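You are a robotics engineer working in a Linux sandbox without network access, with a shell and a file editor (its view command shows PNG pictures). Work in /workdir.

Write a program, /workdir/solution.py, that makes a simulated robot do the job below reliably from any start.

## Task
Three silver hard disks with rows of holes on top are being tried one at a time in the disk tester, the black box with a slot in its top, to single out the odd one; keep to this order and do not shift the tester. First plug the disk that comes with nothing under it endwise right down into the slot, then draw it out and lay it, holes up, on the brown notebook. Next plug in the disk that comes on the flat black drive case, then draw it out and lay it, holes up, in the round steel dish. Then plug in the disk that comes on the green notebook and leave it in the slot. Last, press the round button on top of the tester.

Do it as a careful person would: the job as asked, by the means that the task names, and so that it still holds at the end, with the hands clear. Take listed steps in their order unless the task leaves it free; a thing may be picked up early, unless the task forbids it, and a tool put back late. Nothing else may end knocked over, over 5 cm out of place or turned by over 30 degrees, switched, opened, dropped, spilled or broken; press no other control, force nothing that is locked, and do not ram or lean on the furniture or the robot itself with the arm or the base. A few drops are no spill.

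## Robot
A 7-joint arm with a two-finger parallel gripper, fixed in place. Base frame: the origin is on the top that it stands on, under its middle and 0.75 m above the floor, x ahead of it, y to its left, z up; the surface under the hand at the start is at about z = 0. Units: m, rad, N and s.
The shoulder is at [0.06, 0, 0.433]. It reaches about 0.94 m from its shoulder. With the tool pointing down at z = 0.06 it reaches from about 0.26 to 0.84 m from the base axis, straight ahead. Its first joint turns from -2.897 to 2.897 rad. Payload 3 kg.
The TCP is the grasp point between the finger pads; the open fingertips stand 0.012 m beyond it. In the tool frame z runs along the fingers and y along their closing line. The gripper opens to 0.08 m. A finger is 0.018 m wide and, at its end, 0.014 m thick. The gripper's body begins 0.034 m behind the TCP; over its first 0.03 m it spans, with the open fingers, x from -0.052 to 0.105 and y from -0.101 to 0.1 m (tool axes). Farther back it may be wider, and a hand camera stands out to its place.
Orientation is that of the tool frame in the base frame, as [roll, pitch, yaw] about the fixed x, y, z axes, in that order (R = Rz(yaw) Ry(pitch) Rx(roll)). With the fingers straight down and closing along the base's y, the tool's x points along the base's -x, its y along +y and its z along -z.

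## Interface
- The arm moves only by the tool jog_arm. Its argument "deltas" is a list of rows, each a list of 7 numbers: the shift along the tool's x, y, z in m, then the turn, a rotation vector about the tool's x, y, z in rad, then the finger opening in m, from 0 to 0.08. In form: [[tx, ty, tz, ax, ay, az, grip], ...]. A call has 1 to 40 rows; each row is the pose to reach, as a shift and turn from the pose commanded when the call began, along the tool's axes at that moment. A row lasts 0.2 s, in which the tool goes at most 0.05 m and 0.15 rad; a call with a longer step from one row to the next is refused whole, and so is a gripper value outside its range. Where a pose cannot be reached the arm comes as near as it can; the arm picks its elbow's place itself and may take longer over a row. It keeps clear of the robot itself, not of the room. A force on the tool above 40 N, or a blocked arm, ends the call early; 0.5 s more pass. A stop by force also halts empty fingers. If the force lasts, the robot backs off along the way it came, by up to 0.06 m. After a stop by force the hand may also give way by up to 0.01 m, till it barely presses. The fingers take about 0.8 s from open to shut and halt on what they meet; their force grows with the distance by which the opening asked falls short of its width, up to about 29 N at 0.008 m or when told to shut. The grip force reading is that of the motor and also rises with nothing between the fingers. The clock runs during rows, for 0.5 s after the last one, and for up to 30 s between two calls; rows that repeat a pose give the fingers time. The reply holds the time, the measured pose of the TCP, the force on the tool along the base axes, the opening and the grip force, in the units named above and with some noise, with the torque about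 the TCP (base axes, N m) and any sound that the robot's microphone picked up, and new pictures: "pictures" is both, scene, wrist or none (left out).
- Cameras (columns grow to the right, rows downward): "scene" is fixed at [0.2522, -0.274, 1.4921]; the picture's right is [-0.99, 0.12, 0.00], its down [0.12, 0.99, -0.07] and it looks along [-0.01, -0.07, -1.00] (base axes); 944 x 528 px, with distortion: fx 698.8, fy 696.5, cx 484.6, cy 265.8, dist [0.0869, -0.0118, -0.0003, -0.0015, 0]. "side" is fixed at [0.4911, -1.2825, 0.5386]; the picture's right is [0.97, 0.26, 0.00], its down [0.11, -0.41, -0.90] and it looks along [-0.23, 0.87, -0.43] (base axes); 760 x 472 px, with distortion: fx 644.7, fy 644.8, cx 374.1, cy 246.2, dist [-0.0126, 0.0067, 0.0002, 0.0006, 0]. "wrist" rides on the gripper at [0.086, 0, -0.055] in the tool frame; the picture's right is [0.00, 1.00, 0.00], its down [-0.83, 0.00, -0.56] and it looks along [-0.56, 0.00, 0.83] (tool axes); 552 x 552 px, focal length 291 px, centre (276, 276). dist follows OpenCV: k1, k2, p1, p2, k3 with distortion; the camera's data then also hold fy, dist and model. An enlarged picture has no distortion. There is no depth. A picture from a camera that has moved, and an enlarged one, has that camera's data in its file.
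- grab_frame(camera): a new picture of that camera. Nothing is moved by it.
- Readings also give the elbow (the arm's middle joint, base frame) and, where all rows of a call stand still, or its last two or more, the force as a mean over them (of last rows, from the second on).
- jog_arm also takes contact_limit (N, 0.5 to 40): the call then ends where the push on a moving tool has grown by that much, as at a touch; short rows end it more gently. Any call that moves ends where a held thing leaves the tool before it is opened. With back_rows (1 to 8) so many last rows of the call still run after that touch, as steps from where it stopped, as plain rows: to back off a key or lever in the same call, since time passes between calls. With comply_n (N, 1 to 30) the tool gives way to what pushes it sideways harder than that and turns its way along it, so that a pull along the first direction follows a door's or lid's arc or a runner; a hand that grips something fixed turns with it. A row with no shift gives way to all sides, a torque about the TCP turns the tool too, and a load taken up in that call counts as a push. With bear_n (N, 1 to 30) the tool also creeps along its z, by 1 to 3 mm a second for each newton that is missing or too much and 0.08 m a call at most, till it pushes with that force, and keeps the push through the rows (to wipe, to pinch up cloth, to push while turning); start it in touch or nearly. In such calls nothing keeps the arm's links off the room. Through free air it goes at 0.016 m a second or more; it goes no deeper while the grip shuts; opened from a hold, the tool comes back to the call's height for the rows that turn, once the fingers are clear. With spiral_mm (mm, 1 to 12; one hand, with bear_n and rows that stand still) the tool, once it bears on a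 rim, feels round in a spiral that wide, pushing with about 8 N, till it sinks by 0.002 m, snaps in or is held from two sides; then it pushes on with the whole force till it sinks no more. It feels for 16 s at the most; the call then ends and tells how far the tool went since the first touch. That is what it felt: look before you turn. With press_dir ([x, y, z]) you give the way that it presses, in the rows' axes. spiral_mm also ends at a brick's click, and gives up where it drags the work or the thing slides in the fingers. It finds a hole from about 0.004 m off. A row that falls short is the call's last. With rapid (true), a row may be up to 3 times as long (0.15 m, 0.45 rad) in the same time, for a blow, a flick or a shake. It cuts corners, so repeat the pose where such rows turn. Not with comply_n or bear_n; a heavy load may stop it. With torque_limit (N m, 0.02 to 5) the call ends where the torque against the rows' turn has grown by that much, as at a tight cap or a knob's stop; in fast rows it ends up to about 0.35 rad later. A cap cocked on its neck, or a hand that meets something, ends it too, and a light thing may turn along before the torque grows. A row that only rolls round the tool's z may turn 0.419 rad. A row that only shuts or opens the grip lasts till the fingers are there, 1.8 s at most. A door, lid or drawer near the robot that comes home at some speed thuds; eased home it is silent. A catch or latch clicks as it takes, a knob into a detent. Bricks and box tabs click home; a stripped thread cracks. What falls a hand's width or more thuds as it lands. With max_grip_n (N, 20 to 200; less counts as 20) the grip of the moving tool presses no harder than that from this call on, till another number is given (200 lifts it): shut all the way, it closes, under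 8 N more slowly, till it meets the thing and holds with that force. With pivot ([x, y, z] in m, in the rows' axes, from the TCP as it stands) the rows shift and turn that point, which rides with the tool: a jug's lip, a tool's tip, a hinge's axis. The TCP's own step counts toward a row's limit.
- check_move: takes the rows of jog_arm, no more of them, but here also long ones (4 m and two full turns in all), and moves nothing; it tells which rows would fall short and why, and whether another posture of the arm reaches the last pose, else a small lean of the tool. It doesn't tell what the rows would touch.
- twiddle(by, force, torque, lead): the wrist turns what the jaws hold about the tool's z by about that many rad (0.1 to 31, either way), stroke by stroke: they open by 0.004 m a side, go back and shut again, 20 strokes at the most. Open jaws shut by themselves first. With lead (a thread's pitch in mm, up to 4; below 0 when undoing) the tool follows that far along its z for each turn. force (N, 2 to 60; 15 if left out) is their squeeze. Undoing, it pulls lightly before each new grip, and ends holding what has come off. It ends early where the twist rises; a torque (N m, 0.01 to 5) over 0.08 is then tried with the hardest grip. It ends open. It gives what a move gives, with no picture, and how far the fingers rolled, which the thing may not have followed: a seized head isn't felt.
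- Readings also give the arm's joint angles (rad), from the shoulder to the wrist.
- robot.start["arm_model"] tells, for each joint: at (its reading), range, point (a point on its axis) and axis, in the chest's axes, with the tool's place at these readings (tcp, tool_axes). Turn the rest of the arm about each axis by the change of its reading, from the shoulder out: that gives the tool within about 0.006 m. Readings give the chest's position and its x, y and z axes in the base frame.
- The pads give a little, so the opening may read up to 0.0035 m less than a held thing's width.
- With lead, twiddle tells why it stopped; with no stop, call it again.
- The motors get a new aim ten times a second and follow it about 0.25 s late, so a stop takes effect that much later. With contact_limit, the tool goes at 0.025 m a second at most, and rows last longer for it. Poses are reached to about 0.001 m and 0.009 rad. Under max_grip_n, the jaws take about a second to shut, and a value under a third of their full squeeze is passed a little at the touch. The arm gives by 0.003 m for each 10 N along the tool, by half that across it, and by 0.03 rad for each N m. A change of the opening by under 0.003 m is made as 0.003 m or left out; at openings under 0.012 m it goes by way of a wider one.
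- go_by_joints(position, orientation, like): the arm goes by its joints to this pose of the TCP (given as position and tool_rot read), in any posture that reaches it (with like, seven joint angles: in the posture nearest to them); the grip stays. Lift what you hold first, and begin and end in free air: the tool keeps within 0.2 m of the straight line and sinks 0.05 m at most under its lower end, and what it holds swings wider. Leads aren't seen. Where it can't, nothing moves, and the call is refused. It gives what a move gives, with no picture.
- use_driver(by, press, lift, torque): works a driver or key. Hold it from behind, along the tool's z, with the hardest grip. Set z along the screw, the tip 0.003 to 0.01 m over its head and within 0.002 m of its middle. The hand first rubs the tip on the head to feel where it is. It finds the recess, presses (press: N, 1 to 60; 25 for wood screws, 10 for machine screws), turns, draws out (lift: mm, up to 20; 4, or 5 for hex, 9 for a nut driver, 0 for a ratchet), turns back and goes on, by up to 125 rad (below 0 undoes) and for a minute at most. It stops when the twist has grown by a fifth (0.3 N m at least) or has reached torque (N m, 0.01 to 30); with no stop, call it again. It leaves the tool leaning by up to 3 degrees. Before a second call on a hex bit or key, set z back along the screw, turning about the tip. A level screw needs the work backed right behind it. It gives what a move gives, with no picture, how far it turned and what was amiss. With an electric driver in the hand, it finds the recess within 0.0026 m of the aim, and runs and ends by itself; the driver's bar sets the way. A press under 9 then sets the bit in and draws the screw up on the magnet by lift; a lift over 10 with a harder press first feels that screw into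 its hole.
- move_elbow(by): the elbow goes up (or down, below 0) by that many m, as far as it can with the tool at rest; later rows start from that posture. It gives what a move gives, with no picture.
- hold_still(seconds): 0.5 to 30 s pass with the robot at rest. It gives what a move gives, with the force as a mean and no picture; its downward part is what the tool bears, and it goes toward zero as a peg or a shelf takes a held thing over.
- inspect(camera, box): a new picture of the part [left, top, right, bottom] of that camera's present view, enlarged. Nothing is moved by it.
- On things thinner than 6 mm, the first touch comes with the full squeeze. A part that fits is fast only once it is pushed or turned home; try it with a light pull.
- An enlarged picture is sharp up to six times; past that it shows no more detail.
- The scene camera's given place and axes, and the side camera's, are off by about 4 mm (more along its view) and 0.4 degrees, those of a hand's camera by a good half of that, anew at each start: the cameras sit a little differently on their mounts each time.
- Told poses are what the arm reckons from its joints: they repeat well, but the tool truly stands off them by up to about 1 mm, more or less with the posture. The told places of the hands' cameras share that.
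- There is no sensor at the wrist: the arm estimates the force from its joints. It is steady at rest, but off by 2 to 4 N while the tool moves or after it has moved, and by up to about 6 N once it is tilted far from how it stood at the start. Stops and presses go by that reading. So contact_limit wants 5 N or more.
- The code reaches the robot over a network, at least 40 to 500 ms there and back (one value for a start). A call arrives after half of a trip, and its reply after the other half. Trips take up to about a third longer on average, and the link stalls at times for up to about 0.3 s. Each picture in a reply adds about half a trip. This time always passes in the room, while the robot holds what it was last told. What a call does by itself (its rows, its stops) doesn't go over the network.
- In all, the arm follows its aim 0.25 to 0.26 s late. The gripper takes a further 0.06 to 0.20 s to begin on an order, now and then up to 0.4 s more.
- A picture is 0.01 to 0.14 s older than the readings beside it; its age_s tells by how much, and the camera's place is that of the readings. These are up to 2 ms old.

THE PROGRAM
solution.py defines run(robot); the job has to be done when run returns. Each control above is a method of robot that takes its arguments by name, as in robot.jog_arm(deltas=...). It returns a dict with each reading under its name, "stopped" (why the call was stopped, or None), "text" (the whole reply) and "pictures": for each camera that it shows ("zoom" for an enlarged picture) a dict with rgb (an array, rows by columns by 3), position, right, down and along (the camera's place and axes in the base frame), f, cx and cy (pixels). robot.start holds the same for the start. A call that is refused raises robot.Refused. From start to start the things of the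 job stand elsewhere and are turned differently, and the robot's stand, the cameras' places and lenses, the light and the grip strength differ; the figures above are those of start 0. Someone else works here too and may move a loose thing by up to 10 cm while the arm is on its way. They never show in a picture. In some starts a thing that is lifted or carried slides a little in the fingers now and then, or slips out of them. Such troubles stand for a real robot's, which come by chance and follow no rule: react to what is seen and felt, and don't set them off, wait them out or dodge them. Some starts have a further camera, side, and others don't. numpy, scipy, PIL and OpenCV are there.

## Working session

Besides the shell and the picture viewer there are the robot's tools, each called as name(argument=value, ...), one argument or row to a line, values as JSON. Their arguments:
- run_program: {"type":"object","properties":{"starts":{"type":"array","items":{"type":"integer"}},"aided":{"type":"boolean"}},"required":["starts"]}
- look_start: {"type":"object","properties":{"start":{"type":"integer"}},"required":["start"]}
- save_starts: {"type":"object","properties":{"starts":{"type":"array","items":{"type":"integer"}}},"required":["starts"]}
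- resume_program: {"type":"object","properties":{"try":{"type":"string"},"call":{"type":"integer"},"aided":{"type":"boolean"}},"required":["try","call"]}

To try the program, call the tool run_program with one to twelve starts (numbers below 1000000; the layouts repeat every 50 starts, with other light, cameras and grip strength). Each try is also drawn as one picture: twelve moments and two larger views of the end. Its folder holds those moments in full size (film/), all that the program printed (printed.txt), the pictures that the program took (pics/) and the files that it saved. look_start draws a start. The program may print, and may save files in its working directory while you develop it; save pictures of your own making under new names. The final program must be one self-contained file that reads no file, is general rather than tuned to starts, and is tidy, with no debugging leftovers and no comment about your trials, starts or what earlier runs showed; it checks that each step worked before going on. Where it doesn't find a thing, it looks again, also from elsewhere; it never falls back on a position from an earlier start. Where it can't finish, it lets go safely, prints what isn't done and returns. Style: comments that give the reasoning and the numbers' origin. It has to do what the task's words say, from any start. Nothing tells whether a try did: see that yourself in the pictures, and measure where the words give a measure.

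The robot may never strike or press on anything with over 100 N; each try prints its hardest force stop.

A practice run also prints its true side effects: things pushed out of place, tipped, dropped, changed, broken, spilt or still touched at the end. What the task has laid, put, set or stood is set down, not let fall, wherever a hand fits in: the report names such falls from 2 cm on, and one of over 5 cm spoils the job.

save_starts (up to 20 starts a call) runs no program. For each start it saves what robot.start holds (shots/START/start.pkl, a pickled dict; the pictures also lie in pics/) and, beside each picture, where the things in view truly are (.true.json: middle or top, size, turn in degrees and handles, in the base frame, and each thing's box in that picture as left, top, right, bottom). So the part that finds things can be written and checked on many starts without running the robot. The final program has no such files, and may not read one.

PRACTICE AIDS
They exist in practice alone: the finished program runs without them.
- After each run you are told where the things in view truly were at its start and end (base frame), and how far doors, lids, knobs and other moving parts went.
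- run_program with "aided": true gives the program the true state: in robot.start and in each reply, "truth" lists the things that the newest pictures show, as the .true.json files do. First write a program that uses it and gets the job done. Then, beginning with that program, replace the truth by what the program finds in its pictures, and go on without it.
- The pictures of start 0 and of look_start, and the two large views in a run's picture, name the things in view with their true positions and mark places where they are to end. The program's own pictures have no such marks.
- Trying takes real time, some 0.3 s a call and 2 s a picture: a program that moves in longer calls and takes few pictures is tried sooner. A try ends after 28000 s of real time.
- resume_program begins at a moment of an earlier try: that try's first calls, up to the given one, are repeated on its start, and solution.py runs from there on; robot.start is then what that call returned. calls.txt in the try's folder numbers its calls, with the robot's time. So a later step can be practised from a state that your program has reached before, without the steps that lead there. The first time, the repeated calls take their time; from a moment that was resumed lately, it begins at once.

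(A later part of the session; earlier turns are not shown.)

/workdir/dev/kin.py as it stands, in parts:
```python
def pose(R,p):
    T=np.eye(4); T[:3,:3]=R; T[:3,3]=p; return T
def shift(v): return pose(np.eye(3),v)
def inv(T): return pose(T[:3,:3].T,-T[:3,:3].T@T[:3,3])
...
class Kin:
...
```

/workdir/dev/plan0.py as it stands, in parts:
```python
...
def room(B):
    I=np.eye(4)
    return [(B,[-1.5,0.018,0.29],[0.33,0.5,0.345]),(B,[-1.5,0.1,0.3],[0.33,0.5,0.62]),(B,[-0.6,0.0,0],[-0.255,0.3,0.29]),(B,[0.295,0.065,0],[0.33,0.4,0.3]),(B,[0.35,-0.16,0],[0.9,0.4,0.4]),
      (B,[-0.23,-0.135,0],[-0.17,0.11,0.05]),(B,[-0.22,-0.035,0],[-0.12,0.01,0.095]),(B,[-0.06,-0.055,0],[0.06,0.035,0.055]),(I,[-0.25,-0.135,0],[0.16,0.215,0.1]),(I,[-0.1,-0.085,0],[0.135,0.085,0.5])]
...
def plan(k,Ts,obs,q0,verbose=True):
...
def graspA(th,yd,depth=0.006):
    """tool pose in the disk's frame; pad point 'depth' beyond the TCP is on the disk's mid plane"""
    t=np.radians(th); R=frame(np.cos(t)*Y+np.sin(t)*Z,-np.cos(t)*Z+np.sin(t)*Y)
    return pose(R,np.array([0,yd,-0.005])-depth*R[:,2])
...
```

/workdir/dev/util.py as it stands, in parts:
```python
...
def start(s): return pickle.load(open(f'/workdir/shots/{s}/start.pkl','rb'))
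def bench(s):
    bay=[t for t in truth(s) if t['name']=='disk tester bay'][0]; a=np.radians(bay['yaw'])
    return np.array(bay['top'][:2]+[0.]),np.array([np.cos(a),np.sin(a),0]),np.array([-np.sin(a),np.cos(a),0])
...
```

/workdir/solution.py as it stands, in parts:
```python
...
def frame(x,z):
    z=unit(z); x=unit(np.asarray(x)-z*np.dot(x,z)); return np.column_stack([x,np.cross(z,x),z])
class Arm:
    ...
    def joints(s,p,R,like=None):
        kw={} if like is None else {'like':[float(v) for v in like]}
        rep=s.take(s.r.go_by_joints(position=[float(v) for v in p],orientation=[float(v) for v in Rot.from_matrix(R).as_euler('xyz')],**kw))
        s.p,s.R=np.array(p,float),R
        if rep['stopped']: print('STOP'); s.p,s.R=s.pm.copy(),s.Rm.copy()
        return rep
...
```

View /tmp/m.png

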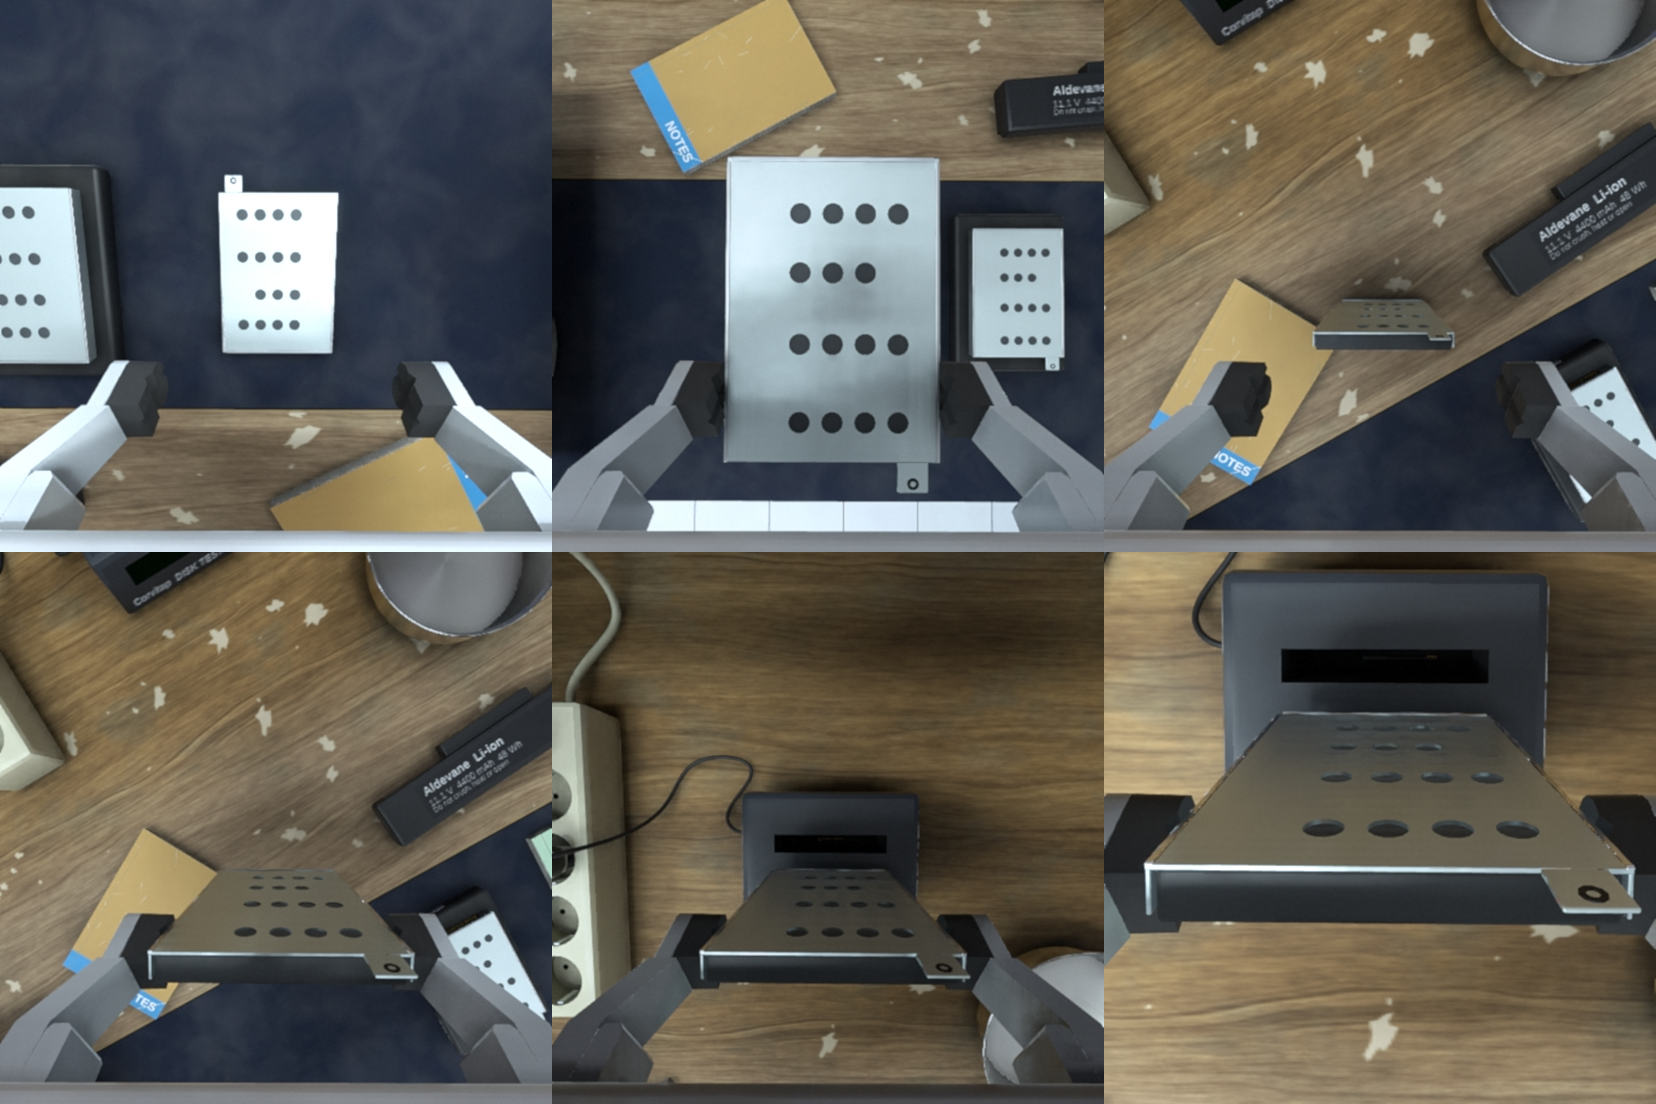

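```bash
cd /workdir; cat > dev/t_plan2.py <<'EOF'
exec(open('/workdir/dev/lib0.py').read()); exec(open('/workdir/dev/kin.py').read()); exec(open('/workdir/dev/plan0.py').read())
import sys; sys.path.insert(0,'/workdir/dev'); import util
seen={}
for s in range(30):
    o,ex,ey=util.bench(s); B=pose(np.column_stack([ex,ey,Z]),o); key=(tuple(np.round(inv(B)[:2,3],2)),round(np.degrees(np.arctan2(ex[1],ex[0]))))
    seen.setdefault(key,[]).append(s)
print(seen)
up=pose(np.column_stack([X,-Z,Y]),[0,0.005,0.051])
for key,ss in seen.items():
    s=ss[0]; st=util.start(s); k=Kin(st); o,ex,ey=util.bench(s); B=pose(np.column_stack([ex,ey,Z]),o); obs=room(B); q0=np.array(st['joint angles'])
    print(key, k.lo,k.hi)
    slot=B@shift([0,0,0.02])@up
    for th in (105,110,115,120,130,140):
        G=graspA(th,-0.033); print(th,end=' ')
        plan(k,[shift(B[:3,:3]@[0,-0.02,0.05])@slot@G,shift([0,0,0.05])@slot@G,slot@G],obs,q0)
EOF
python3 dev/t_plan2.py
```

```text
{((np.float64(-0.4), np.float64(-0.53)), -90): [0, 18], ((np.float64(-0.45), np.float64(-0.53)), -45): [1, 2, 3, 4, 5, 8, 10, 11, 15, 19, 21, 22, 26, 27, 28], ((np.float64(-0.45), np.float64(-0.53)), 0): [6, 7, 12, 13, 16, 24, 25], ((np.float64(-0.4), np.float64(-0.48)), -45): [9, 29], ((np.float64(-0.4), np.float64(-0.53)), -45): [14, 20], ((np.float64(-0.4), np.float64(-0.48)), -90): [17], ((np.float64(-0.45), np.float64(-0.53)), -90): [23]}
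((np.float64(-0.4), np.float64(-0.53)), -90) [-2.8623 -1.7279 -2.8623  0.1047 -2.8623 -0.576  -3.6477] [2.8623 1.7279 2.8623 3.0369 2.8623 3.1241 2.0769]
105 plan n 96 gap 0.003 margin 0.35 [-1.6863  0.8829  0.876   2.0614 -1.0076  0.4849 -3.2985] [-1.5617  0.992   0.7701  1.9527 -1.0747  0.4444 -3.2503]
110 plan n 98 gap 0.014 margin 0.41 [-1.7926  0.9835  0.9521  2.0722 -1.1686  0.4616 -3.2355] [-1.6677  1.0825  0.847   1.9605 -1.2381  0.4193 -3.1888]
115 plan n 97 gap 0.012 margin 0.46 [-1.8894  1.1018  1.0196  2.0779 -1.3302  0.4558 -3.1837] [-1.7698  1.1931  0.9215  1.963  -1.4034  0.4133 -3.1398]
120 plan n 121 gap 0.007 margin 0.47 [-1.9094  1.1248  0.9977  2.0886 -1.3733  0.3547 -3.1792] [-1.788   1.2158  0.9002  1.968  -1.4507  0.3106 -3.129 ]
130 plan n 134 gap 0.001 margin 0.95 [-0.7744  0.5634  0.0248  2.0883  1.6871  0.4475  0.8108] [-0.7643  0.7157  0.0408  1.9685  1.7745  0.4319  0.7271]
140 plan n 137 gap 0.011 margin 0.89 [-0.8138  0.5703  0.0037  2.1102  1.8946  0.6244  0.5821] [-0.7974  0.7217  0.0125  1.996   1.9685  0.6231  0.5132]
((np.float64(-0.45), np.float64(-0.53)), -45) [-2.8623 -1.7279 -2.8623  0.1047 -2.8623 -0.576  -3.6477] [2.8623 1.7279 2.8623 3.0369 2.8623 3.1241 2.0769]
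105 plan n 95 gap 0.003 margin 0.41 [-0.944   1.0123  0.9747  1.9791 -1.136   0.6056 -3.2415] [-0.8303  1.1134  0.8816  1.8703 -1.1957  0.5677 -3.2095]
110 plan n 97 gap 0.014 margin 0.4 [-0.971   1.0215  0.9592  2.0081 -1.1604  0.4955 -3.244 ] [-0.8535  1.121   0.8626  1.8958 -1.2214  0.4551 -3.208 ]
115 plan n 96 gap 0.012 margin 0.45 [-1.0631  1.1338  1.0258  2.0169 -1.314   0.4832 -3.1969] [-0.9493  1.2257  0.9346  1.9018 -1.3777  0.4415 -3.1641]
120 plan n 116 gap 0.007 margin 0.45 [-1.0844  1.156   1.0058  2.0301 -1.3526  0.3813 -3.1949] [-0.9689  1.2477  0.915   1.9099 -1.4184  0.3382 -3.158 ]
130 plan n 133 gap 0.001 margin 0.98 [0.0329 0.5975 0.0158 2.031  1.6549 0.4418 0.8633] [0.0407 0.7486 0.0343 1.9094 1.7346 0.4235 0.787 ]
140 plan n 138 gap 0.011 margin 0.91 [-0.0076  0.6035 -0.0006  2.0512  1.8798  0.6103  0.6213] [0.0078 0.7534 0.0087 1.9346 1.9495 0.6068 0.5571]
((np.float64(-0.45), np.float64(-0.53)), 0) [-2.8623 -1.7279 -2.8623  0.1047 -2.8623 -0.576  -3.6477] [2.8623 1.7279 2.8623 3.0369 2.8623 3.1241 2.0769]
105 plan n 96 gap 0.003 margin 0.36 [ 0.0675  0.9126  0.8194  1.9274 -0.9306  0.5076 -3.2837] [ 0.1763  1.029   0.7319  1.8125 -0.9811  0.4737 -3.2538]
110 plan n 96 gap 0.014 margin 0.39 [ 0.0065  0.9533  0.8487  1.9538 -1.0143  0.4246 -3.253 ] [ 0.1204  1.0646  0.7567  1.8362 -1.0646  0.388  -3.2225]
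115 plan n 97 gap 0.012 margin 0.48 [-0.1655  1.1521  1.0181  1.948  -1.3236  0.4964 -3.1296] [-0.0569  1.2484  0.9345  1.8283 -1.3786  0.4586 -3.1077]
120 plan n 109 gap 0.007 margin 0.36 [-0.252   1.2809  1.0862  1.9554 -1.4856  0.4994 -3.0914] [-0.1489  1.3713  1.0108  1.8333 -1.5429  0.4603 -3.0751]
130 plan n 135 gap 0.001 margin 0.94 [ 0.9843  0.6388 -0.08    1.9646  1.6996  0.4433  0.9298] [ 0.986   0.7892 -0.0597  1.8388  1.7742  0.4309  0.8672]
140 plan n 136 gap 0.011 margin 0.87 [0.8606 0.6397 0.0001 1.9839 1.928  0.5621 0.6506] [0.8763 0.7902 0.0058 1.8614 1.9925 0.5606 0.5925]
((np.float64(-0.4), np.float64(-0.48)), -45) [-2.8623 -1.7279 -2.8623  0.1047 -2.8623 -0.576  -3.6477] [2.8623 1.7279 2.8623 3.0369 2.8623 3.1241 2.0769]
105 plan n 97 gap 0.003 margin 0.49 [-1.0152  0.8407  0.933   2.2277 -1.1578  0.4477 -3.1596] [-0.869   0.9468  0.804   2.1159 -1.2533  0.4074 -3.0842]
110 plan n 118 gap 0.014 margin 0.57 [-1.1381  0.9767  1.0164  2.2307 -1.3555  0.4635 -3.0823] [-1.0011  1.0727  0.8987  2.1162 -1.4553  0.4261 -3.0109]
115 plan n 131 gap 0.012 margin 0.59 [-1.1533  0.9907  0.9854  2.2407 -1.4172  0.356  -3.0602] [-1.0148  1.0882  0.8694  2.1187 -1.5295  0.3193 -2.9741]
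120 plan n 138 gap 0.007 margin 0.33 [-1.3503  1.3085  1.1408  2.2429 -1.6861  0.5522 -3.0345] [-1.2428  1.3943  1.0535  2.1278 -1.7849  0.5198 -2.9892]
130 plan n 134 gap 0.001 margin 0.79 [-0.0017  0.4712  0.0517  2.2437  1.8301  0.4444  0.6605] [0.0177 0.6304 0.0553 2.1256 1.936  0.4424 0.5575]
140 plan n 124 gap 0.011 margin 0.76 [-0.0376  0.4787  0.0173  2.2746  1.9914  0.6442  0.4633] [-0.0176  0.6375  0.0221  2.1635  2.0744  0.654   0.3831]
((np.float64(-0.4), np.float64(-0.53)), -45) [-2.8623 -1.7279 -2.8623  0.1047 -2.8623 -0.576  -3.6477] [2.8623 1.7279 2.8623 3.0369 2.8623 3.1241 2.0769]
105 plan n 98 gap 0.003 margin 0.46 [-0.8221  0.8343  0.8476  2.1137 -1.0256  0.4355 -3.1914] [-0.6916  0.9481  0.7346  2.0003 -1.0997  0.3968 -3.1352]
110 plan n 98 gap 0.014 margin 0.59 [-1.0128  1.0365  1.017   2.1086 -1.3348  0.5156 -3.0579] [-0.8908  1.1334  0.9149  1.9936 -1.4124  0.4792 -3.0116]
115 plan n 120 gap 0.012 margin 0.58 [-1.0298  1.0474  0.9893  2.1232 -1.3938  0.4054 -3.0334] [-0.9059  1.1454  0.8878  2.0022 -1.4788  0.3693 -2.9776]
120 plan n 135 gap 0.007 margin 0.36 [-0.5293  0.6691  0.6795  2.2485  0.6256 -0.0409  1.6858] [-0.4532  0.8319  0.6287  2.1397  0.5969 -0.1051  1.6706]
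130 plan n 134 gap 0.001 margin 0.91 [ 0.2041  0.5403 -0.0878  2.1312  1.832   0.4571  0.7761] [ 0.2123  0.6948 -0.0754  2.0112  1.9264  0.4593  0.698 ]
140 plan n 129 gap 0.011 margin 0.77 [0.0467 0.5427 0.0133 2.1568 2.0161 0.5935 0.5239] [0.066  0.6975 0.0153 2.0409 2.091  0.602  0.4537]
((np.float64(-0.4), np.float64(-0.48)), -90) [-2.8623 -1.7279 -2.8623  0.1047 -2.8623 -0.576  -3.6477] [2.8623 1.7279 2.8623 3.0369 2.8623 3.1241 2.0769]
105 plan n 97 gap 0.003 margin 0.38 [-1.8937  0.9183  0.9776  2.1659 -1.1574  0.5234 -3.2664] [-1.7585  1.0168  0.8598  2.0608 -1.2413  0.4802 -3.205 ]
110 plan n 99 gap 0.014 margin 0.42 [-1.9932  1.0334  1.0402  2.1752 -1.3032  0.5166 -3.2232] [-1.8633  1.1226  0.9287  2.0675 -1.3901  0.4725 -3.1647]
115 plan n 120 gap 0.012 margin 0.42 [-2.0169  1.0539  1.0183  2.1899 -1.3388  0.4165 -3.2273] [-1.8841  1.1417  0.9059  2.0766 -1.4315  0.3696 -3.1608]
120 plan n 132 gap 0.007 margin 0.42 [-2.037   1.0809  0.9947  2.198  -1.3779  0.32   -3.2313] [-1.9018  1.1672  0.8827  2.0778 -1.4777  0.2699 -3.1548]
130 plan n 133 gap 0.001 margin 0.84 [-0.8228  0.4998 -0.005   2.1974  1.7044  0.4998  0.7255] [-0.8117  0.6541  0.0123  2.0839  1.8045  0.4882  0.6333]
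140 plan n 136 gap 0.011 margin 0.82 [-0.8966  0.5118  0.003   2.2171  1.8659  0.6728  0.524 ] [-0.8795  0.6657  0.0147  2.1085  1.9479  0.6718  0.4463]
((np.float64(-0.45), np.float64(-0.53)), -90) [-2.8623 -1.7279 -2.8623  0.1047 -2.8623 -0.576  -3.6477] [2.8623 1.7279 2.8623 3.0369 2.8623 3.1241 2.0769]
105 plan n 95 gap 0.003 margin 0.34 [-1.8328  1.1403  1.0653  1.9033 -1.2128  0.7269 -3.3116] [-1.7277  1.2314  0.9818  1.7989 -1.2666  0.6857 -3.2908]
110 plan n 97 gap 0.014 margin 0.33 [-1.871   1.1628  1.0615  1.9321 -1.2379  0.6325 -3.3197] [-1.7642  1.2522  0.9768  1.8251 -1.2926  0.5895 -3.2978]
115 plan n 97 gap 0.012 margin 0.32 [-1.9037  1.1877  1.0531  1.9549 -1.2604  0.538  -3.3322] [-1.7954  1.2759  0.9678  1.8448 -1.3152  0.4932 -3.3095]
120 plan n 96 gap 0.007 margin 0.3 [-1.9309  1.2149  1.0406  1.9723 -1.2781  0.4433 -3.3505] [-1.8213  1.3022  0.9556  1.8585 -1.3317  0.3968 -3.328 ]
130 plan n 120 gap 0.001 margin 0.95 [-0.8164  0.6297 -0.0048  1.977   1.5438  0.492   0.915 ] [-0.8117  0.7769  0.0207  1.8598  1.6138  0.4656  0.8492]
140 plan n 127 gap 0.011 margin 0.94 [-0.8625  0.639  -0.0115  1.9905  1.7656  0.6463  0.6805] [-0.8497  0.7855  0.0038  1.876   1.8308  0.6338  0.6207]
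```

```bash
mkdir -p /workdir/dev/parts; cd /workdir/dev/parts; cat > 10_geom.py <<'EOF'
import cv2
import numpy as np
from scipy.spatial.transform import Rotation

# ---------------------------------------------------------------- geometry
# A pose is a 4 x 4 matrix; units are m, rad and N unless a name says degrees.

X, Y, Z = np.eye(3)


def unit(v):
    return np.asarray(v, float) / np.linalg.norm(v)


def pose(R, p=(0, 0, 0)):
    T = np.eye(4)
    T[:3, :3], T[:3, 3] = R, p
    return T


def shift(v):
    return pose(np.eye(3), v)


def turn(rotvec):
    return pose(Rotation.from_rotvec(rotvec).as_matrix())


def level(x, y, z, yaw):
    return shift([x, y, z]) @ turn(yaw * Z)


def axes(x, z, p=(0, 0, 0)):
    """The pose at p whose z axis is z and whose x axis is as near to x as can be."""
    z = unit(z)
    x = unit(x - z * np.dot(x, z))
    return pose(np.column_stack([x, np.cross(z, x), z]), p)


def inv(T):
    return pose(T[:3, :3].T, -T[:3, :3].T @ T[:3, 3])


def apply(T, points):
    return np.asarray(points) @ T[:3, :3].T + T[:3, 3]


def rotvec(T):
    return Rotation.from_matrix(T[:3, :3]).as_rotvec()


def yaw_of(T):
    return np.arctan2(T[1, 0], T[0, 0])


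def apart(A, B):
    """Distance and angle between two poses."""
    return np.linalg.norm(A[:3, 3] - B[:3, 3]), np.linalg.norm(rotvec(inv(A) @ B))


def raised(T, height):
    return shift(height * Z) @ T


def box_points(low, high, step=0.025):
    """Points along the twelve edges of a box."""
    ticks = [np.linspace(a, b, int(np.ceil((b - a) / step)) + 1) for a, b in zip(low, high)]
    points = np.array(np.meshgrid(*ticks)).reshape(3, -1).T
    return points[((points == low) | (points == high)).sum(1) >= 2]


def box_gap(points, T, low, high):
    """Signed distance of points from a box that is given in the frame T."""
    local = (points - T[:3, 3]) @ T[:3, :3]
    out = np.maximum(np.array(low) - local, local - np.array(high))
    return np.linalg.norm(np.maximum(out, 0), axis=-1) + np.minimum(out.max(-1), 0)


class Trouble(Exception):
    """A step did not work; the caller looks again and retries, or gives up."""


EOF
cat > 20_arm.py <<'EOF'
# ---------------------------------------------------------------- the arm
# The hand's outline in tool axes: body, the small box on its back, and the camera.
# The outer limits are those of the data sheet, the rest is read off pictures of the hand.
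HAND = np.vstack([box_points([-0.02, -0.102, -0.1], [0.02, 0.102, -0.034]),
                  box_points([-0.052, -0.018, -0.082], [-0.03, 0.018, -0.042]),
                  box_points([0.075, -0.015, -0.082], [0.105, 0.015, -0.046])])
FINGERS = np.vstack([box_points([-0.009, 0.04, -0.034], [0.009, 0.056, 0.012]),
                     box_points([-0.009, -0.056, -0.034], [0.009, -0.04, 0.012])])
OPEN, SHUT = 0.08, 0.0


class Planner:
    """Postures and joint paths that keep the whole arm off a list of boxes (pose, low, high)."""

    def __init__(self, start):
        model = start["arm_model"]
        chest = pose(np.array(start["chest axes"]).T, start["chest position"])
        self.at = np.array(model["at"])
        self.low, self.high = np.array(model["range"]).T
        self.points = apply(chest, model["point"])
        self.axes = np.array([unit(chest[:3, :3] @ a) for a in model["axis"]])
        self.tool = chest @ axes(np.array(model["tool_axes"][0]), model["tool_axes"][2], model["tcp"])
        self.random = np.random.default_rng(0)

    def forward(self, Q):
        """Tool positions, tool axes, joint points and joint axes for rows of joint angles."""
        Q = np.atleast_2d(Q)
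        R, t = np.tile(np.eye(3), (len(Q), 1, 1)), np.zeros((len(Q), 3))
        points, spins = np.empty((2, len(Q), 7, 3))
        for j, (point, axis) in enumerate(zip(self.points, self.axes)):
            points[:, j], spins[:, j] = R @ point + t, R @ axis
            K, angle = np.cross(np.eye(3), axis), (Q[:, j] - self.at[j])[:, None, None]
            R = R @ (np.eye(3) + np.sin(angle) * K + (1 - np.cos(angle)) * (K @ K))
            t = points[:, j] - R @ point
        return R @ self.tool[:3, 3] + t, R @ self.tool[:3, :3], points, spins

    def tool_at(self, q):
        p, R, _, _ = self.forward(q)
        return pose(R[0], p[0])

    def jacobian(self, Q):
        """Tool poses and transposed Jacobians; a radian counts as 0.3 m, the hand's length."""
        p, R, points, spins = self.forward(Q)
        return p, R, np.concatenate([np.cross(spins, p[:, None] - points), 0.3 * spins], 2)

    def inverse(self, T, Q):
        """Damped least squares from each row of Q. Gives the joint angles and which of them reach T."""
        Q = np.array(np.atleast_2d(Q), float)
        for _ in range(40):
            p, R, J = self.jacobian(Q)
            twist = Rotation.from_matrix(T[:3, :3] @ R.transpose(0, 2, 1)).as_rotvec()
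            miss = np.hstack([T[:3, 3] - p, 0.3 * twist])
            size = np.linalg.norm(miss, axis=1)
            if size.max() < 1e-4:
                break
            damped = J.transpose(0, 2, 1) @ J + (1e-4 + 0.02 * size)[:, None, None] * np.eye(6)
            step = (J @ np.linalg.solve(damped, miss[..., None]))[..., 0]
            step /= np.maximum(1, np.abs(step).max(1, keepdims=True) / 0.4)
            Q = np.clip(Q + step, self.low + 0.03, self.high - 0.03)
        return Q, size < 5e-4

    def clearance(self, Q, boxes, carried=None):
        """For each posture the least gap from the links (as balls) and the hand to the bench and boxes."""
        p, R, points, spins = self.forward(Q)
        elbow, wrist, z = points[:, 3], points[:, 4], R[:, :, 2]
        hinge, forearm, flex = spins[:, 3], spins[:, 4], spins[:, 5]
        balls = [(elbow + 0.045 * hinge, 0.07), (elbow - 0.045 * hinge, 0.07),
                 (wrist - 0.3 * forearm, 0.065), (wrist - 0.23 * forearm, 0.062),
                 (wrist - 0.16 * forearm + 0.045 * flex, 0.05), (wrist - 0.085 * forearm + 0.08 * flex, 0.042),
                 (wrist + 0.07 * flex, 0.064), (wrist, 0.058), (p - 0.125 * z + 0.062 * R[:, :, 1], 0.032)]
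        balls += [(p - back * z, 0.05) for back in (0.125, 0.165, 0.205, 0.25)]
        outline = HAND if carried is None else np.vstack([HAND, carried])
        centres = np.concatenate([np.stack([c for c, _ in balls], 1), p[:, None] + outline @ R.transpose(0, 2, 1)], 1)
        radii = np.concatenate([[r for _, r in balls], np.zeros(len(outline))])
        gap = (centres[..., 2] - radii).min(1)
        for box in boxes:
            gap = np.minimum(gap, (box_gap(centres, *box) - radii).min(1))
        return gap

    def posture(self, poses, boxes, now):
        """The best posture from which the tool can glide through the poses: (cost, gap, joint angles)."""
        Q = self.random.uniform(self.low, self.high, (60, 7))
        Q[:, 1:4] = self.random.uniform([0, -0.8, 1], [1.3, 0.8, 2.7], (60, 3))  # elbow up
        Q[:, 0] = np.arctan2(poses[0][1, 3], poses[0][0, 3] - self.points[0, 0]) - Q[:, 2]
        path = []
        for T in poses:
            Q, good = self.inverse(T, Q if path else np.vstack([now, Q]))
            good &= (np.abs(Q[:, 2]) < 1.5) & (Q[:, 1] > -1.0)
            if path:
                good &= np.abs(Q - path[-1]).max(1) < 1.0
            if not good.any():
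                return np.inf, -np.inf, None
            path = [rows[good] for rows in path + [Q]]
            Q = path[-1]
        path = np.array(path)
        flat = path.reshape(-1, 7)
        gap = self.clearance(flat, boxes).reshape(len(poses), -1).min(0)
        margin = np.minimum(path - self.low, self.high - path).min((0, 2))
        agility = np.linalg.svd(self.jacobian(flat)[2], compute_uv=False)[:, -1].reshape(len(poses), -1).min(0)
        # Room comes first, then distance from joint limits and singular postures, then a short way there.
        cost = (100 * np.maximum(0, 0.03 - gap) + 10 * np.maximum(0, 0.35 - margin) + 40 * np.maximum(0, 0.07 - agility)
                + 0.7 * np.abs(path[0, :, 2]) + 0.2 * np.linalg.norm(path[0] - now, axis=1))
        best = cost.argmin()
        return cost[best], gap[best], path[0, best]

    def route(self, start, goal, boxes, carried):
        """Corners of a clear path in joint space: straight if that is clear, else by one or two ways round."""
        need = min(0.02, self.clearance(np.array([start, goal]), boxes, carried).min() - 0.003)

        def clear(a, b):
            steps = 2 + int(np.abs(b - a).max() / 0.05)
            return self.clearance(np.linspace(a, b, steps), boxes, carried).min() >= need

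        if clear(start, goal):
            return [goal]
        for spread in (0.2, 0.35, 0.5, 0.8):
            vias = (start + goal) / 2 + self.random.normal(0, spread, (120, 7))
            vias[:, 1] -= spread  # a shoulder that leans back lifts the hand
            vias = np.clip(vias, self.low + 0.1, self.high - 0.1)
            vias = vias[self.clearance(vias, boxes, carried) > 0.03]
            vias = vias[np.argsort(np.linalg.norm(vias - start, axis=1) + np.linalg.norm(vias - goal, axis=1))][:25]
            first = [v for v in vias if clear(start, v)]
            last = [v for v in vias if clear(v, goal)]
            ways = [[a] for a in first if any(a is b or (a == b).all() for b in last)]
            for way in ways + [[a, b] for a in first[:3] for b in last[:3]]:
                if len(way) == 1 or clear(*way):
                    return way + [goal]
        raise Trouble("no clear way for the arm")


class Arm:
    """The robot's controls in terms of tool poses in the base frame."""

    def __init__(self, robot):
        self.robot = robot
        self.planner = Planner(robot.start)
        self.grip = OPEN
        self.note(robot.start)

    def note(self, reply):
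        self.tool = pose(Rotation.from_euler("xyz", reply["tool_rot"]).as_matrix(), reply["position"])
        self.joints = np.array(reply["joint angles"])
        self.force = np.array(reply["force"])
        self.opening = reply["opening"]
        return reply.get("stopped")

    def glide(self, T, step=0.03, limit=None):
        """Go straight to T by rows of at most step; tell whether a touch of limit newtons stopped it."""
        change = inv(self.tool) @ T
        way = np.concatenate([change[:3, 3], rotvec(change)])
        count = int(np.ceil(max(np.linalg.norm(way[:3]) / step, np.linalg.norm(way[3:]) / 0.1, 1)))
        rows = [(way * k / count).tolist() + [self.grip] for k in range(1, min(count, 39) + 1)]
        extra = {} if limit is None else {"contact_limit": limit}
        if self.note(self.robot.jog_arm(deltas=rows + rows[-1:], **extra)):
            return True
        return self.glide(T, step, limit) if count > 39 else False

    def move(self, T, step=0.03, limit=None):
        """Go straight to T through free air."""
        touched = self.glide(T, step, limit)
        distance, angle = apart(self.tool, T)
        if touched or distance > 0.005 or angle > 0.04:
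            raise Trouble("the arm did not get where it was sent")

    def settle(self, T):
        """Take out the millimetre by which a move may miss."""
        for _ in range(3):
            self.move(T, step=0.01)
            distance, angle = apart(self.tool, T)
            if distance < 0.0003 and angle < 0.003:
                break

    def lift(self, height, step=0.02, limit=None):
        """Shift the arm's aim straight up, or down if negative; tell whether a touch stopped it."""
        return self.glide(raised(self.tool, height), step, limit)

    def fingers(self, opening):
        self.grip = opening
        self.note(self.robot.jog_arm(deltas=[[0.0] * 6 + [opening]] * 3))

    def rest(self, seconds=0.5):
        self.note(self.robot.hold_still(seconds=seconds))

    def swing(self, goal, T, boxes, carried):
        """Go by the joints to the posture goal, which puts the tool at T."""
        corners = self.planner.route(self.joints, goal, boxes, carried)
        for corner in corners:
            # Short legs keep the arm on the path that was checked.
            legs = 1 + int(np.abs(corner - self.joints).max() / 0.8)
            for q in np.linspace(self.joints, corner, legs + 1)[1:]:
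                aim = T if np.allclose(q, goal) else self.planner.tool_at(q)
                try:
                    reply = self.robot.go_by_joints(
                        position=aim[:3, 3].tolist(), like=q.tolist(),
                        orientation=Rotation.from_matrix(aim[:3, :3]).as_euler("xyz").tolist())
                except self.robot.Refused as refusal:
                    raise Trouble(f"a swing was refused: {refusal}")
                if self.note(reply):
                    raise Trouble("the arm was stopped on its way")


EOF
cat > ../aid1.py <<'EOF'
import pickle
np.set_printoptions(precision=4, suppress=True, linewidth=170)
def grip_pose(deg, along, depth=0.006):
    t=np.radians(deg); G=axes(np.cos(t)*Y+np.sin(t)*Z, np.sin(t)*Y-np.cos(t)*Z, [0,along,-0.005])
    return G@shift([0,0,-depth])
def flat_grip(deg, along):
    t=np.radians(deg); G=grip_pose(deg,along); G[:3,3]=[0,along,0.012*np.cos(t)+0.009*np.sin(t)+0.001-0.010]; return G
def room(B):
    I=np.eye(4)
    return [(B,[-1.5,0.018,0.29],[0.33,0.5,0.345]),(B,[-1.5,0.1,0.3],[0.33,0.5,0.62]),(B,[-0.6,0.0,0],[-0.255,0.3,0.29]),(B,[0.295,0.065,0],[0.33,0.4,0.3]),(B,[0.35,-0.16,0],[0.9,0.4,0.4]),
      (B,[-0.23,-0.135,0],[-0.17,0.11,0.05]),(B,[-0.22,-0.035,0],[-0.12,0.01,0.095]),(B,[-0.06,-0.055,0],[0.06,0.035,0.055]),(I,[-0.25,-0.135,0],[0.16,0.215,0.1]),(I,[-0.1,-0.085,0],[0.135,0.085,0.5])]
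UP=axes(X,Y,[0,0,0.051])@shift([0,0,0.005])
DISK=box_points([-.036,-.061,-.01],[.036,.051,0])
def run(robot):
    a=Arm(robot); k=a.planner; n=[0]
    oj=robot.jog_arm
    def say(tag,rep=None):
        print(tag,'p',a.tool[:3,3],'F',a.force,'o',a.opening,'q',a.joints.round(2))
    on=a.note
    def note(rep):
        ex=[l for l in rep['text'].split('\n') if l.strip() and not l.startswith(('t:','position','tool_rot','force','ft_t','opening','grasp_f','joint','elbow','chest'))]
        if ex: print('   >>',rep['t'],' | '.join(ex)[:300])
        return on(rep)
    a.note=note
    def snap(tag):
        rep=robot.grab_frame(camera='wrist'); n[0]+=1
        pickle.dump({'pic':rep['pictures']['wrist'],'T':a.tool,'truth':rep.get('truth'),'q':a.joints,'opening':a.opening},open(f'{n[0]:02d}_{tag}.pkl','wb'))
        print('  snap',n[0],tag,rep['t'],[(t['name'][:11],t.get('centre'),t.get('yaw'),t.get('tilt')) for t in rep['truth'] if t['name'] in('spare disk','disk tester')])
        return rep['truth']
    tr=list(robot.start['truth'])
    T=a.tool.copy(); r=np.hypot(*T[:2,3]); T[:2,3]*=0.33/r; T[2,3]=0.36; a.move(T,0.045)
    tr+=robot.grab_frame(camera='scene')['truth']
    get=lambda name:[t for t in tr if t['name']==name]
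    bay=get('disk tester bay')[0]; B=level(*bay['top'][:2],0,np.radians(bay['yaw'])); obs=room(B)
    slab=[(np.eye(4),[-2,-2,-1],[2,2,0.035])]
    def travel(Ts,G=None,more=[]):
        c,g,q=k.posture(Ts,obs,a.joints); print('plan',round(c,2),round(g,3),q.round(2) if q is not None else None)
        a.swing(q,Ts[0],obs+slab+more,FINGERS if G is None else apply(inv(G),DISK)); print('    dq',(a.joints-q).round(2))
    def lying(x,z): return B@shift([x,-0.480,z])
    def pick(D,G):
        travel([raised(D@G,0.08),D@G]); tt=snap('over')
        t=min((t for t in tt if t['name']=='spare disk'),key=lambda t:np.linalg.norm(t['centre']-D[:3,3]))
        D2=level(*t['centre'],np.radians(t['yaw']-90))
        if np.dot(D2[:3,1],D[:3,1])<0: D2=D2@turn(np.pi*Z)
        D=D2@shift([0,0.005,0.005])
        a.move(raised(D@G,0.025)); a.move(D@G,0.006,8); a.fingers(SHUT); say('picked'); a.lift(0.08); snap('held'); return D
    def stand(S,G):
        travel([raised(S@G,0.05),S@G],G); snap('prestand'); a.move(raised(S@G,0.008)); a.lift(-0.014,0.002,6); say('stand'); a.rest(); say('rest'); 
        a.fingers(OPEN); say('open'); snap('stood'); a.move(raised(a.tool@shift([0,0,-0.04]),0.05)); snap('left')
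    def regrip(S,G):
        travel([raised(S@G@shift([0,0,-0.04]),0.04),S@G],None,[(S,[-.036,-.061,-.01],[.036,.051,0])]); snap('pregrip')
        a.move(S@G@shift([0,0,-0.03])); a.move(S@G,0.006,8); a.fingers(SHUT); say('regripped'); a.lift(0.06); snap('held2')
    GF=flat_grip(40,-0.028); GP=grip_pose(120,-0.024); GS=grip_pose(40,-0.028); GS=GF
    slot=B@shift([0,0,0.02])@UP
    def plug():
        back=shift(-0.02*B[:3,1])
        travel([back@raised(slot@GP,0.05),slot@GP],GP); snap('hover'); a.settle(raised(slot@GP,0.041)); say('over')
        print(a.lift(-0.045,0.004,10)); say('in'); 
        for i in range(4):
            a.lift(-0.003,0.003); say('push')
            if a.force[2]>24: break
        a.lift(0.0025); say('ease'); a.lift(0.0025); say('ease');a.lift(0.0025); say('ease'); snap('plugged'); a.fingers(OPEN); say('open'); snap('free')
    def draw():
        a.move(slot@GP); a.fingers(SHUT)
        for i in range(6): a.lift(0.003,0.003); say('pull')
        snap('pulled'); a.move(raised(slot@GP,0.05),0.01); a.move(shift(-0.08*B[:3,1])@a.tool); snap('out')
    def lay(D,G):
        travel([raised(D@G,0.07),D@G],G); snap('prelay'); a.move(raised(D@G,0.01)); a.lift(-0.016,0.002,6); say('lay'); a.fingers(OPEN); a.lift(0.08); snap('laid')
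    for i,(x,z) in enumerate([(-0.1,0.01),(0.05,0.026),(0.22,0.017)]):
        D=lying(x,z); pick(D,GF); S=D@shift([0,0,-0.01])@UP
        stand(S,GF); regrip(S,GP); plug()
        if i==2: break
        draw(); stand(S,GP); regrip(S,GF)
        if i==0:
            t=get('brown notebook')[0]; lay(level(*t['centre'][:2],0.018,yaw_of(B)),GF)
        else:
            lay(D,GF); GC=flat_grip(20,-0.005); pick(D,GC)
            t=get('steel parts dish')[0]; c=t['centre']
            opts=[level(*c[:2],0.013,yaw_of(B)+np.radians(w))@shift([0,0.004,0]) for w in range(-90,31,15)]
            lay(min(opts,key=lambda D:k.posture([raised(D@GC,0.07),D@GC],obs,a.joints)[0]),GC)
    a.move(a.tool@shift([0,0,-0.05])); a.move(shift(-0.1*B[:3,1])@a.tool); snap('end')
EOF
cd /workdir; cat dev/parts/10_geom.py dev/parts/20_arm.py dev/aid1.py > solution.py; python3 -c "import solution"
```

```text
(no output)
```

run_program(
  starts=[6],
  aided=true,
)

```text
start 6: the program crashed; ended at 6 s after 5 calls; force stops 0; side effects: none; picture: runs/011_start6/film.png
truly, at the start (base frame, m): spare disk middle [0.35, 0.045, 0.005], turned 90.0 degrees; disk tester bay top [0.45, 0.53, 0.02], turned 0.0 degrees; brown notebook middle [0.265, 0.232, 0.004], turned -62.0 degrees; spare disk middle [0.5, 0.045, 0.021], turned 90.0 degrees; steel parts dish middle [0.64, 0.375, 0.021], turned 171.0 degrees; spare disk middle [0.67, 0.045, 0.012], turned 90.0 degrees; test button middle [0.485, 0.498, 0.055], slid to -0.0 (shut 0.0, open 0.002); laptop battery middle [0.6, 0.22, 0.009], turned 5.0 degrees; external drive middle [0.5, 0.05, 0.008], turned 0.0 degrees; brown notebook cover middle [0.265, 0.232, 0.008], turned to -0.0 degrees (shut 0.0, open 180.0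); green notebook cover middle [0.68, 0.03, 0.007], turned to -0.0 degrees (shut 0.0, open 180.0); green notebook middle [0.68, 0.03, 0.003], turned 0.0 degrees; disk tester middle [0.45, 0.52, 0.028], turned 0.0 degrees
truly, at the end (base frame, m): spare disk middle [0.35, 0.045, 0.005], turned 90.0 degrees; disk tester bay top [0.45, 0.53, 0.02], turned 0.0 degrees; brown notebook middle [0.265, 0.232, 0.004], turned -62.0 degrees; spare disk middle [0.5, 0.045, 0.021], turned 90.0 degrees; steel parts dish middle [0.64, 0.375, 0.021], turned 171.0 degrees; spare disk middle [0.67, 0.045, 0.012], turned 90.0 degrees; test button middle [0.485, 0.498, 0.055], slid to -0.0 (shut 0.0, open 0.002); external drive middle [0.5, 0.05, 0.008], turned 0.0 degrees; brown notebook cover middle [0.265, 0.232, 0.008], turned to -0.0 degrees (shut 0.0, open 180.0); laptop battery middle [0.6, 0.22, 0.009], turned 5.0 degrees; green notebook cover middle [0.68, 0.03, 0.007], turned to -0.0 degrees (shut 0.0, open 180.0); green notebook middle [0.68, 0.03, 0.003], turned 0.0 degrees; usb charger middle [0.038, 0.304, 0.014], turned -146.0 degrees
truly, parts that move: test button slides from 0 (shut) to 2 (open) mm: -0 at the start, -0 to -0 on the way, -0 at the end; brown notebook cover turns from 0 (shut) to 180 (open) degrees: -0 at the start, -0 to -0 on the way, -0 at the end; green notebook cover turns from 0 (shut) to 180 (open) degrees: -0 at the start, -0 to -0 on the way, -0 at the end
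plan 2.29 0.015 [-0.17  0.4   0.02  2.72  1.39  0.69  0.04]
    dq [ 0.  0. -0. -0.  0.  0. -0.]
Traceback (most recent call last):
  File "solution.py", line 353, in run
    D=lying(x,z); pick(D,GF); S=D@shift([0,0,-0.01])@UP
                  ~~~~^^^^^^
  File "solution.py", line 324, in pick
    travel([raised(D@G,0.08),D@G]); tt=snap('over')
                                       ~~~~^^^^^^^^
  File "solution.py", line 311, in snap
    print('  snap',n[0],tag,rep['t'],[(t['name'][:11],t.get('centre'),t.get('yaw'),t.get('tilt')) for t in rep['truth'] if t['name'] in('spare disk','disk tester')])
                            ~~~^^^^^
KeyError: 't'
```

```bash
cd /workdir; sed -i "s/tag,rep\['t'\],\[/tag,[/; s/print('   >>',rep\['t'\]/print('   >>',rep.get('t')/" dev/aid1.py; cat dev/parts/10_geom.py dev/parts/20_arm.py dev/aid1.py > solution.py
```

```text
(no output)
```

run_program(
  starts=[6],
  aided=true,
)

```text
start 6: the program crashed; ended at 252 s after 207 calls; force stops 0; side effects: spare disk is still touched; picture: runs/012_start6/film.png
truly, at the start (base frame, m): spare disk middle [0.35, 0.045, 0.005], turned 90.0 degrees; disk tester bay top [0.45, 0.53, 0.02], turned 0.0 degrees; brown notebook middle [0.265, 0.232, 0.004], turned -62.0 degrees; spare disk middle [0.5, 0.045, 0.021], turned 90.0 degrees; steel parts dish middle [0.64, 0.375, 0.021], turned 171.0 degrees; spare disk middle [0.67, 0.045, 0.012], turned 90.0 degrees; test button middle [0.485, 0.498, 0.055], slid to -0.0 (shut 0.0, open 0.002); laptop battery middle [0.6, 0.22, 0.009], turned 5.0 degrees; external drive middle [0.5, 0.05, 0.008], turned 0.0 degrees; brown notebook cover middle [0.265, 0.232, 0.008], turned to -0.0 degrees (shut 0.0, open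 180.0); green notebook cover middle [0.68, 0.03, 0.007], turned to -0.0 degrees (shut 0.0, open 180.0); green notebook middle [0.68, 0.03, 0.003], turned 0.0 degrees; disk tester middle [0.45, 0.52, 0.028], turned 0.0 degrees
truly, at the end (base frame, m): spare disk middle [0.265, 0.227, 0.013], turned 90.0 degrees; disk tester bay top [0.45, 0.53, 0.02], turned 0.0 degrees; brown notebook middle [0.265, 0.232, 0.004], turned -62.0 degrees; spare disk middle [0.642, 0.373, 0.026], turned 119.0 degrees; steel parts dish middle [0.64, 0.376, 0.021], turned 171.0 degrees; spare disk middle [0.67, 0.045, 0.012], turned 90.0 degrees; test button middle [0.485, 0.498, 0.055], slid to -0.0 (shut 0.0, open 0.002); laptop battery middle [0.6, 0.22, 0.009], turned 5.0 degrees; disk tester middle [0.45, 0.52, 0.028], turned 0.0 degrees; green notebook cover middle [0.68, 0.03, 0.007], turned to -0.0 degrees (shut 0.0, open 180.0); green notebook middle [0.68, 0.03, 0.003], turned 0.0 degrees; external drive middle [0.5, 0.05, 0.008], turned 0.0 degrees; disk tester cord middle [0.325, 0.551, 0.031]; brown notebook cover middle [0.265, 0.232, 0.008], turned to -0.0 degrees (shut 0.0, open 180.0); power strip middle [0.25, 0.512, 0.021], turned 0.0 degrees; black power adapter middle [0.25, 0.517, 0.039], turned 0.0 degrees
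truly, parts that move: test button slides from 0 (shut) to 2 (open) mm: -0 at the start, -0 to -0 on the way, -0 at the end; brown notebook cover turns from 0 (shut) to 180 (open) degrees: -0 at the start, -0 to -0 on the way, -0 at the end; green notebook cover turns from 0 (shut) to 180 (open) degrees: -0 at the start, -0 to -0 on the way, -0 at the end; power strip switch turns from -12 (shut) to 12 (open) degrees: -12 at the start, -12 to -12 on the way, -12 at the end
 [ 0.01  0.54 -0.13  2.34  1.22  0.82  0.35]
    dq [-0.01 -0.    0.01  0.   -0.01 -0.01  0.01]
  snap 37 prelay [('spare disk', [0.265, 0.227, 0.013], 90.0, 0), ('spare disk', [0.5, 0.045, 0.092], 90.0, 0), ('spare disk', [0.67, 0.045, 0.012], 90.0, 0)]
   >> 235.7 stopped in row 8: the force on the tool changed by as much as was asked; the commanded pose now lies on the row's line, as far along as the tool got
lay p [0.4999 0.0224 0.0312] F [-1.8 -2.2 -0.3] o 0.0714 q [-0.04  0.75 -0.07  2.22  1.31  0.78  0.24]
   >> 237.1 mean force: [-1.3, -1.98, -0.39]
  snap 38 laid [('spare disk', [0.265, 0.227, 0.013], 90.0, 0), ('spare disk', [0.5, 0.046, 0.021], 90.0, 0), ('spare disk', [0.67, 0.045, 0.012], 90.0, 0)]
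plan 0.14 0.053 [ 0.15  0.45 -0.04  2.44  1.07  0.42  0.66]
    dq [ 0.01  0.   -0.01  0.    0.01  0.   -0.01]
  snap 39 over [('spare disk', [0.265, 0.227, 0.013], 90.0, 0), ('spare disk', [0.5, 0.046, 0.021], 90.0, 0), ('spare disk', [0.67, 0.045, 0.012], 90.0, 0)]
   >> 244.8 mean force: [-1.6, -1.83, -0.32]
picked p [0.5003 0.046  0.0322] F [-1.5 -1.8 -0.3] o 0.0713 q [0.08 0.7  0.04 2.29 1.24 0.34 0.46]
  snap 40 held [('spare disk', [0.265, 0.227, 0.013], 90.0, 0), ('spare disk', [0.5, 0.045, 0.101], 90.0, 0), ('spare disk', [0.67, 0.045, 0.012], 90.0, 0)]
plan 0.29 0.04 [0.5  0.96 0.02 1.51 0.51 0.74 1.17]
    dq [-0.   -0.    0.01  0.   -0.01 -0.01  0.01]
  snap 41 prelay [('spare disk', [0.265, 0.227, 0.013], 90.0, 0), ('spare disk', [0.64, 0.374, 0.077], 119.0, 0), ('spare disk', [0.67, 0.045, 0.012], 90.0, 0), ('disk tester', [0.45, 0.52, 0.028], 0.0, 0)]
Traceback (most recent call last):
  File "solution.py", line 363, in run
    lay(min(opts,key=lambda D:k.posture([raised(D@GC,0.07),D@GC],obs,a.joints)[0]),GC)
    ~~~^^^^^^^^^^^^^^^^^^^^^^^^^^^^^^^^^^^^^^^^^^^^^^^^^^^^^^^^^^^^^^^^^^^^^^^^^^^^^^^
  File "solution.py", line 351, in lay
    travel([raised(D@G,0.07),D@G],G); snap('prelay'); a.move(raised(D@G,0.01)); a.lift(-0.016,0.002,6); say('lay'); a.fingers(OPEN); a.lift(0.08); snap('laid')
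                                                      ~~~~~~^^^^^^^^^^^^^^^^^^
  File "solution.py", line 245, in move
    raise Trouble("the arm did not get where it was sent")
<run_path>.Trouble: the arm did not get where it was sent
```

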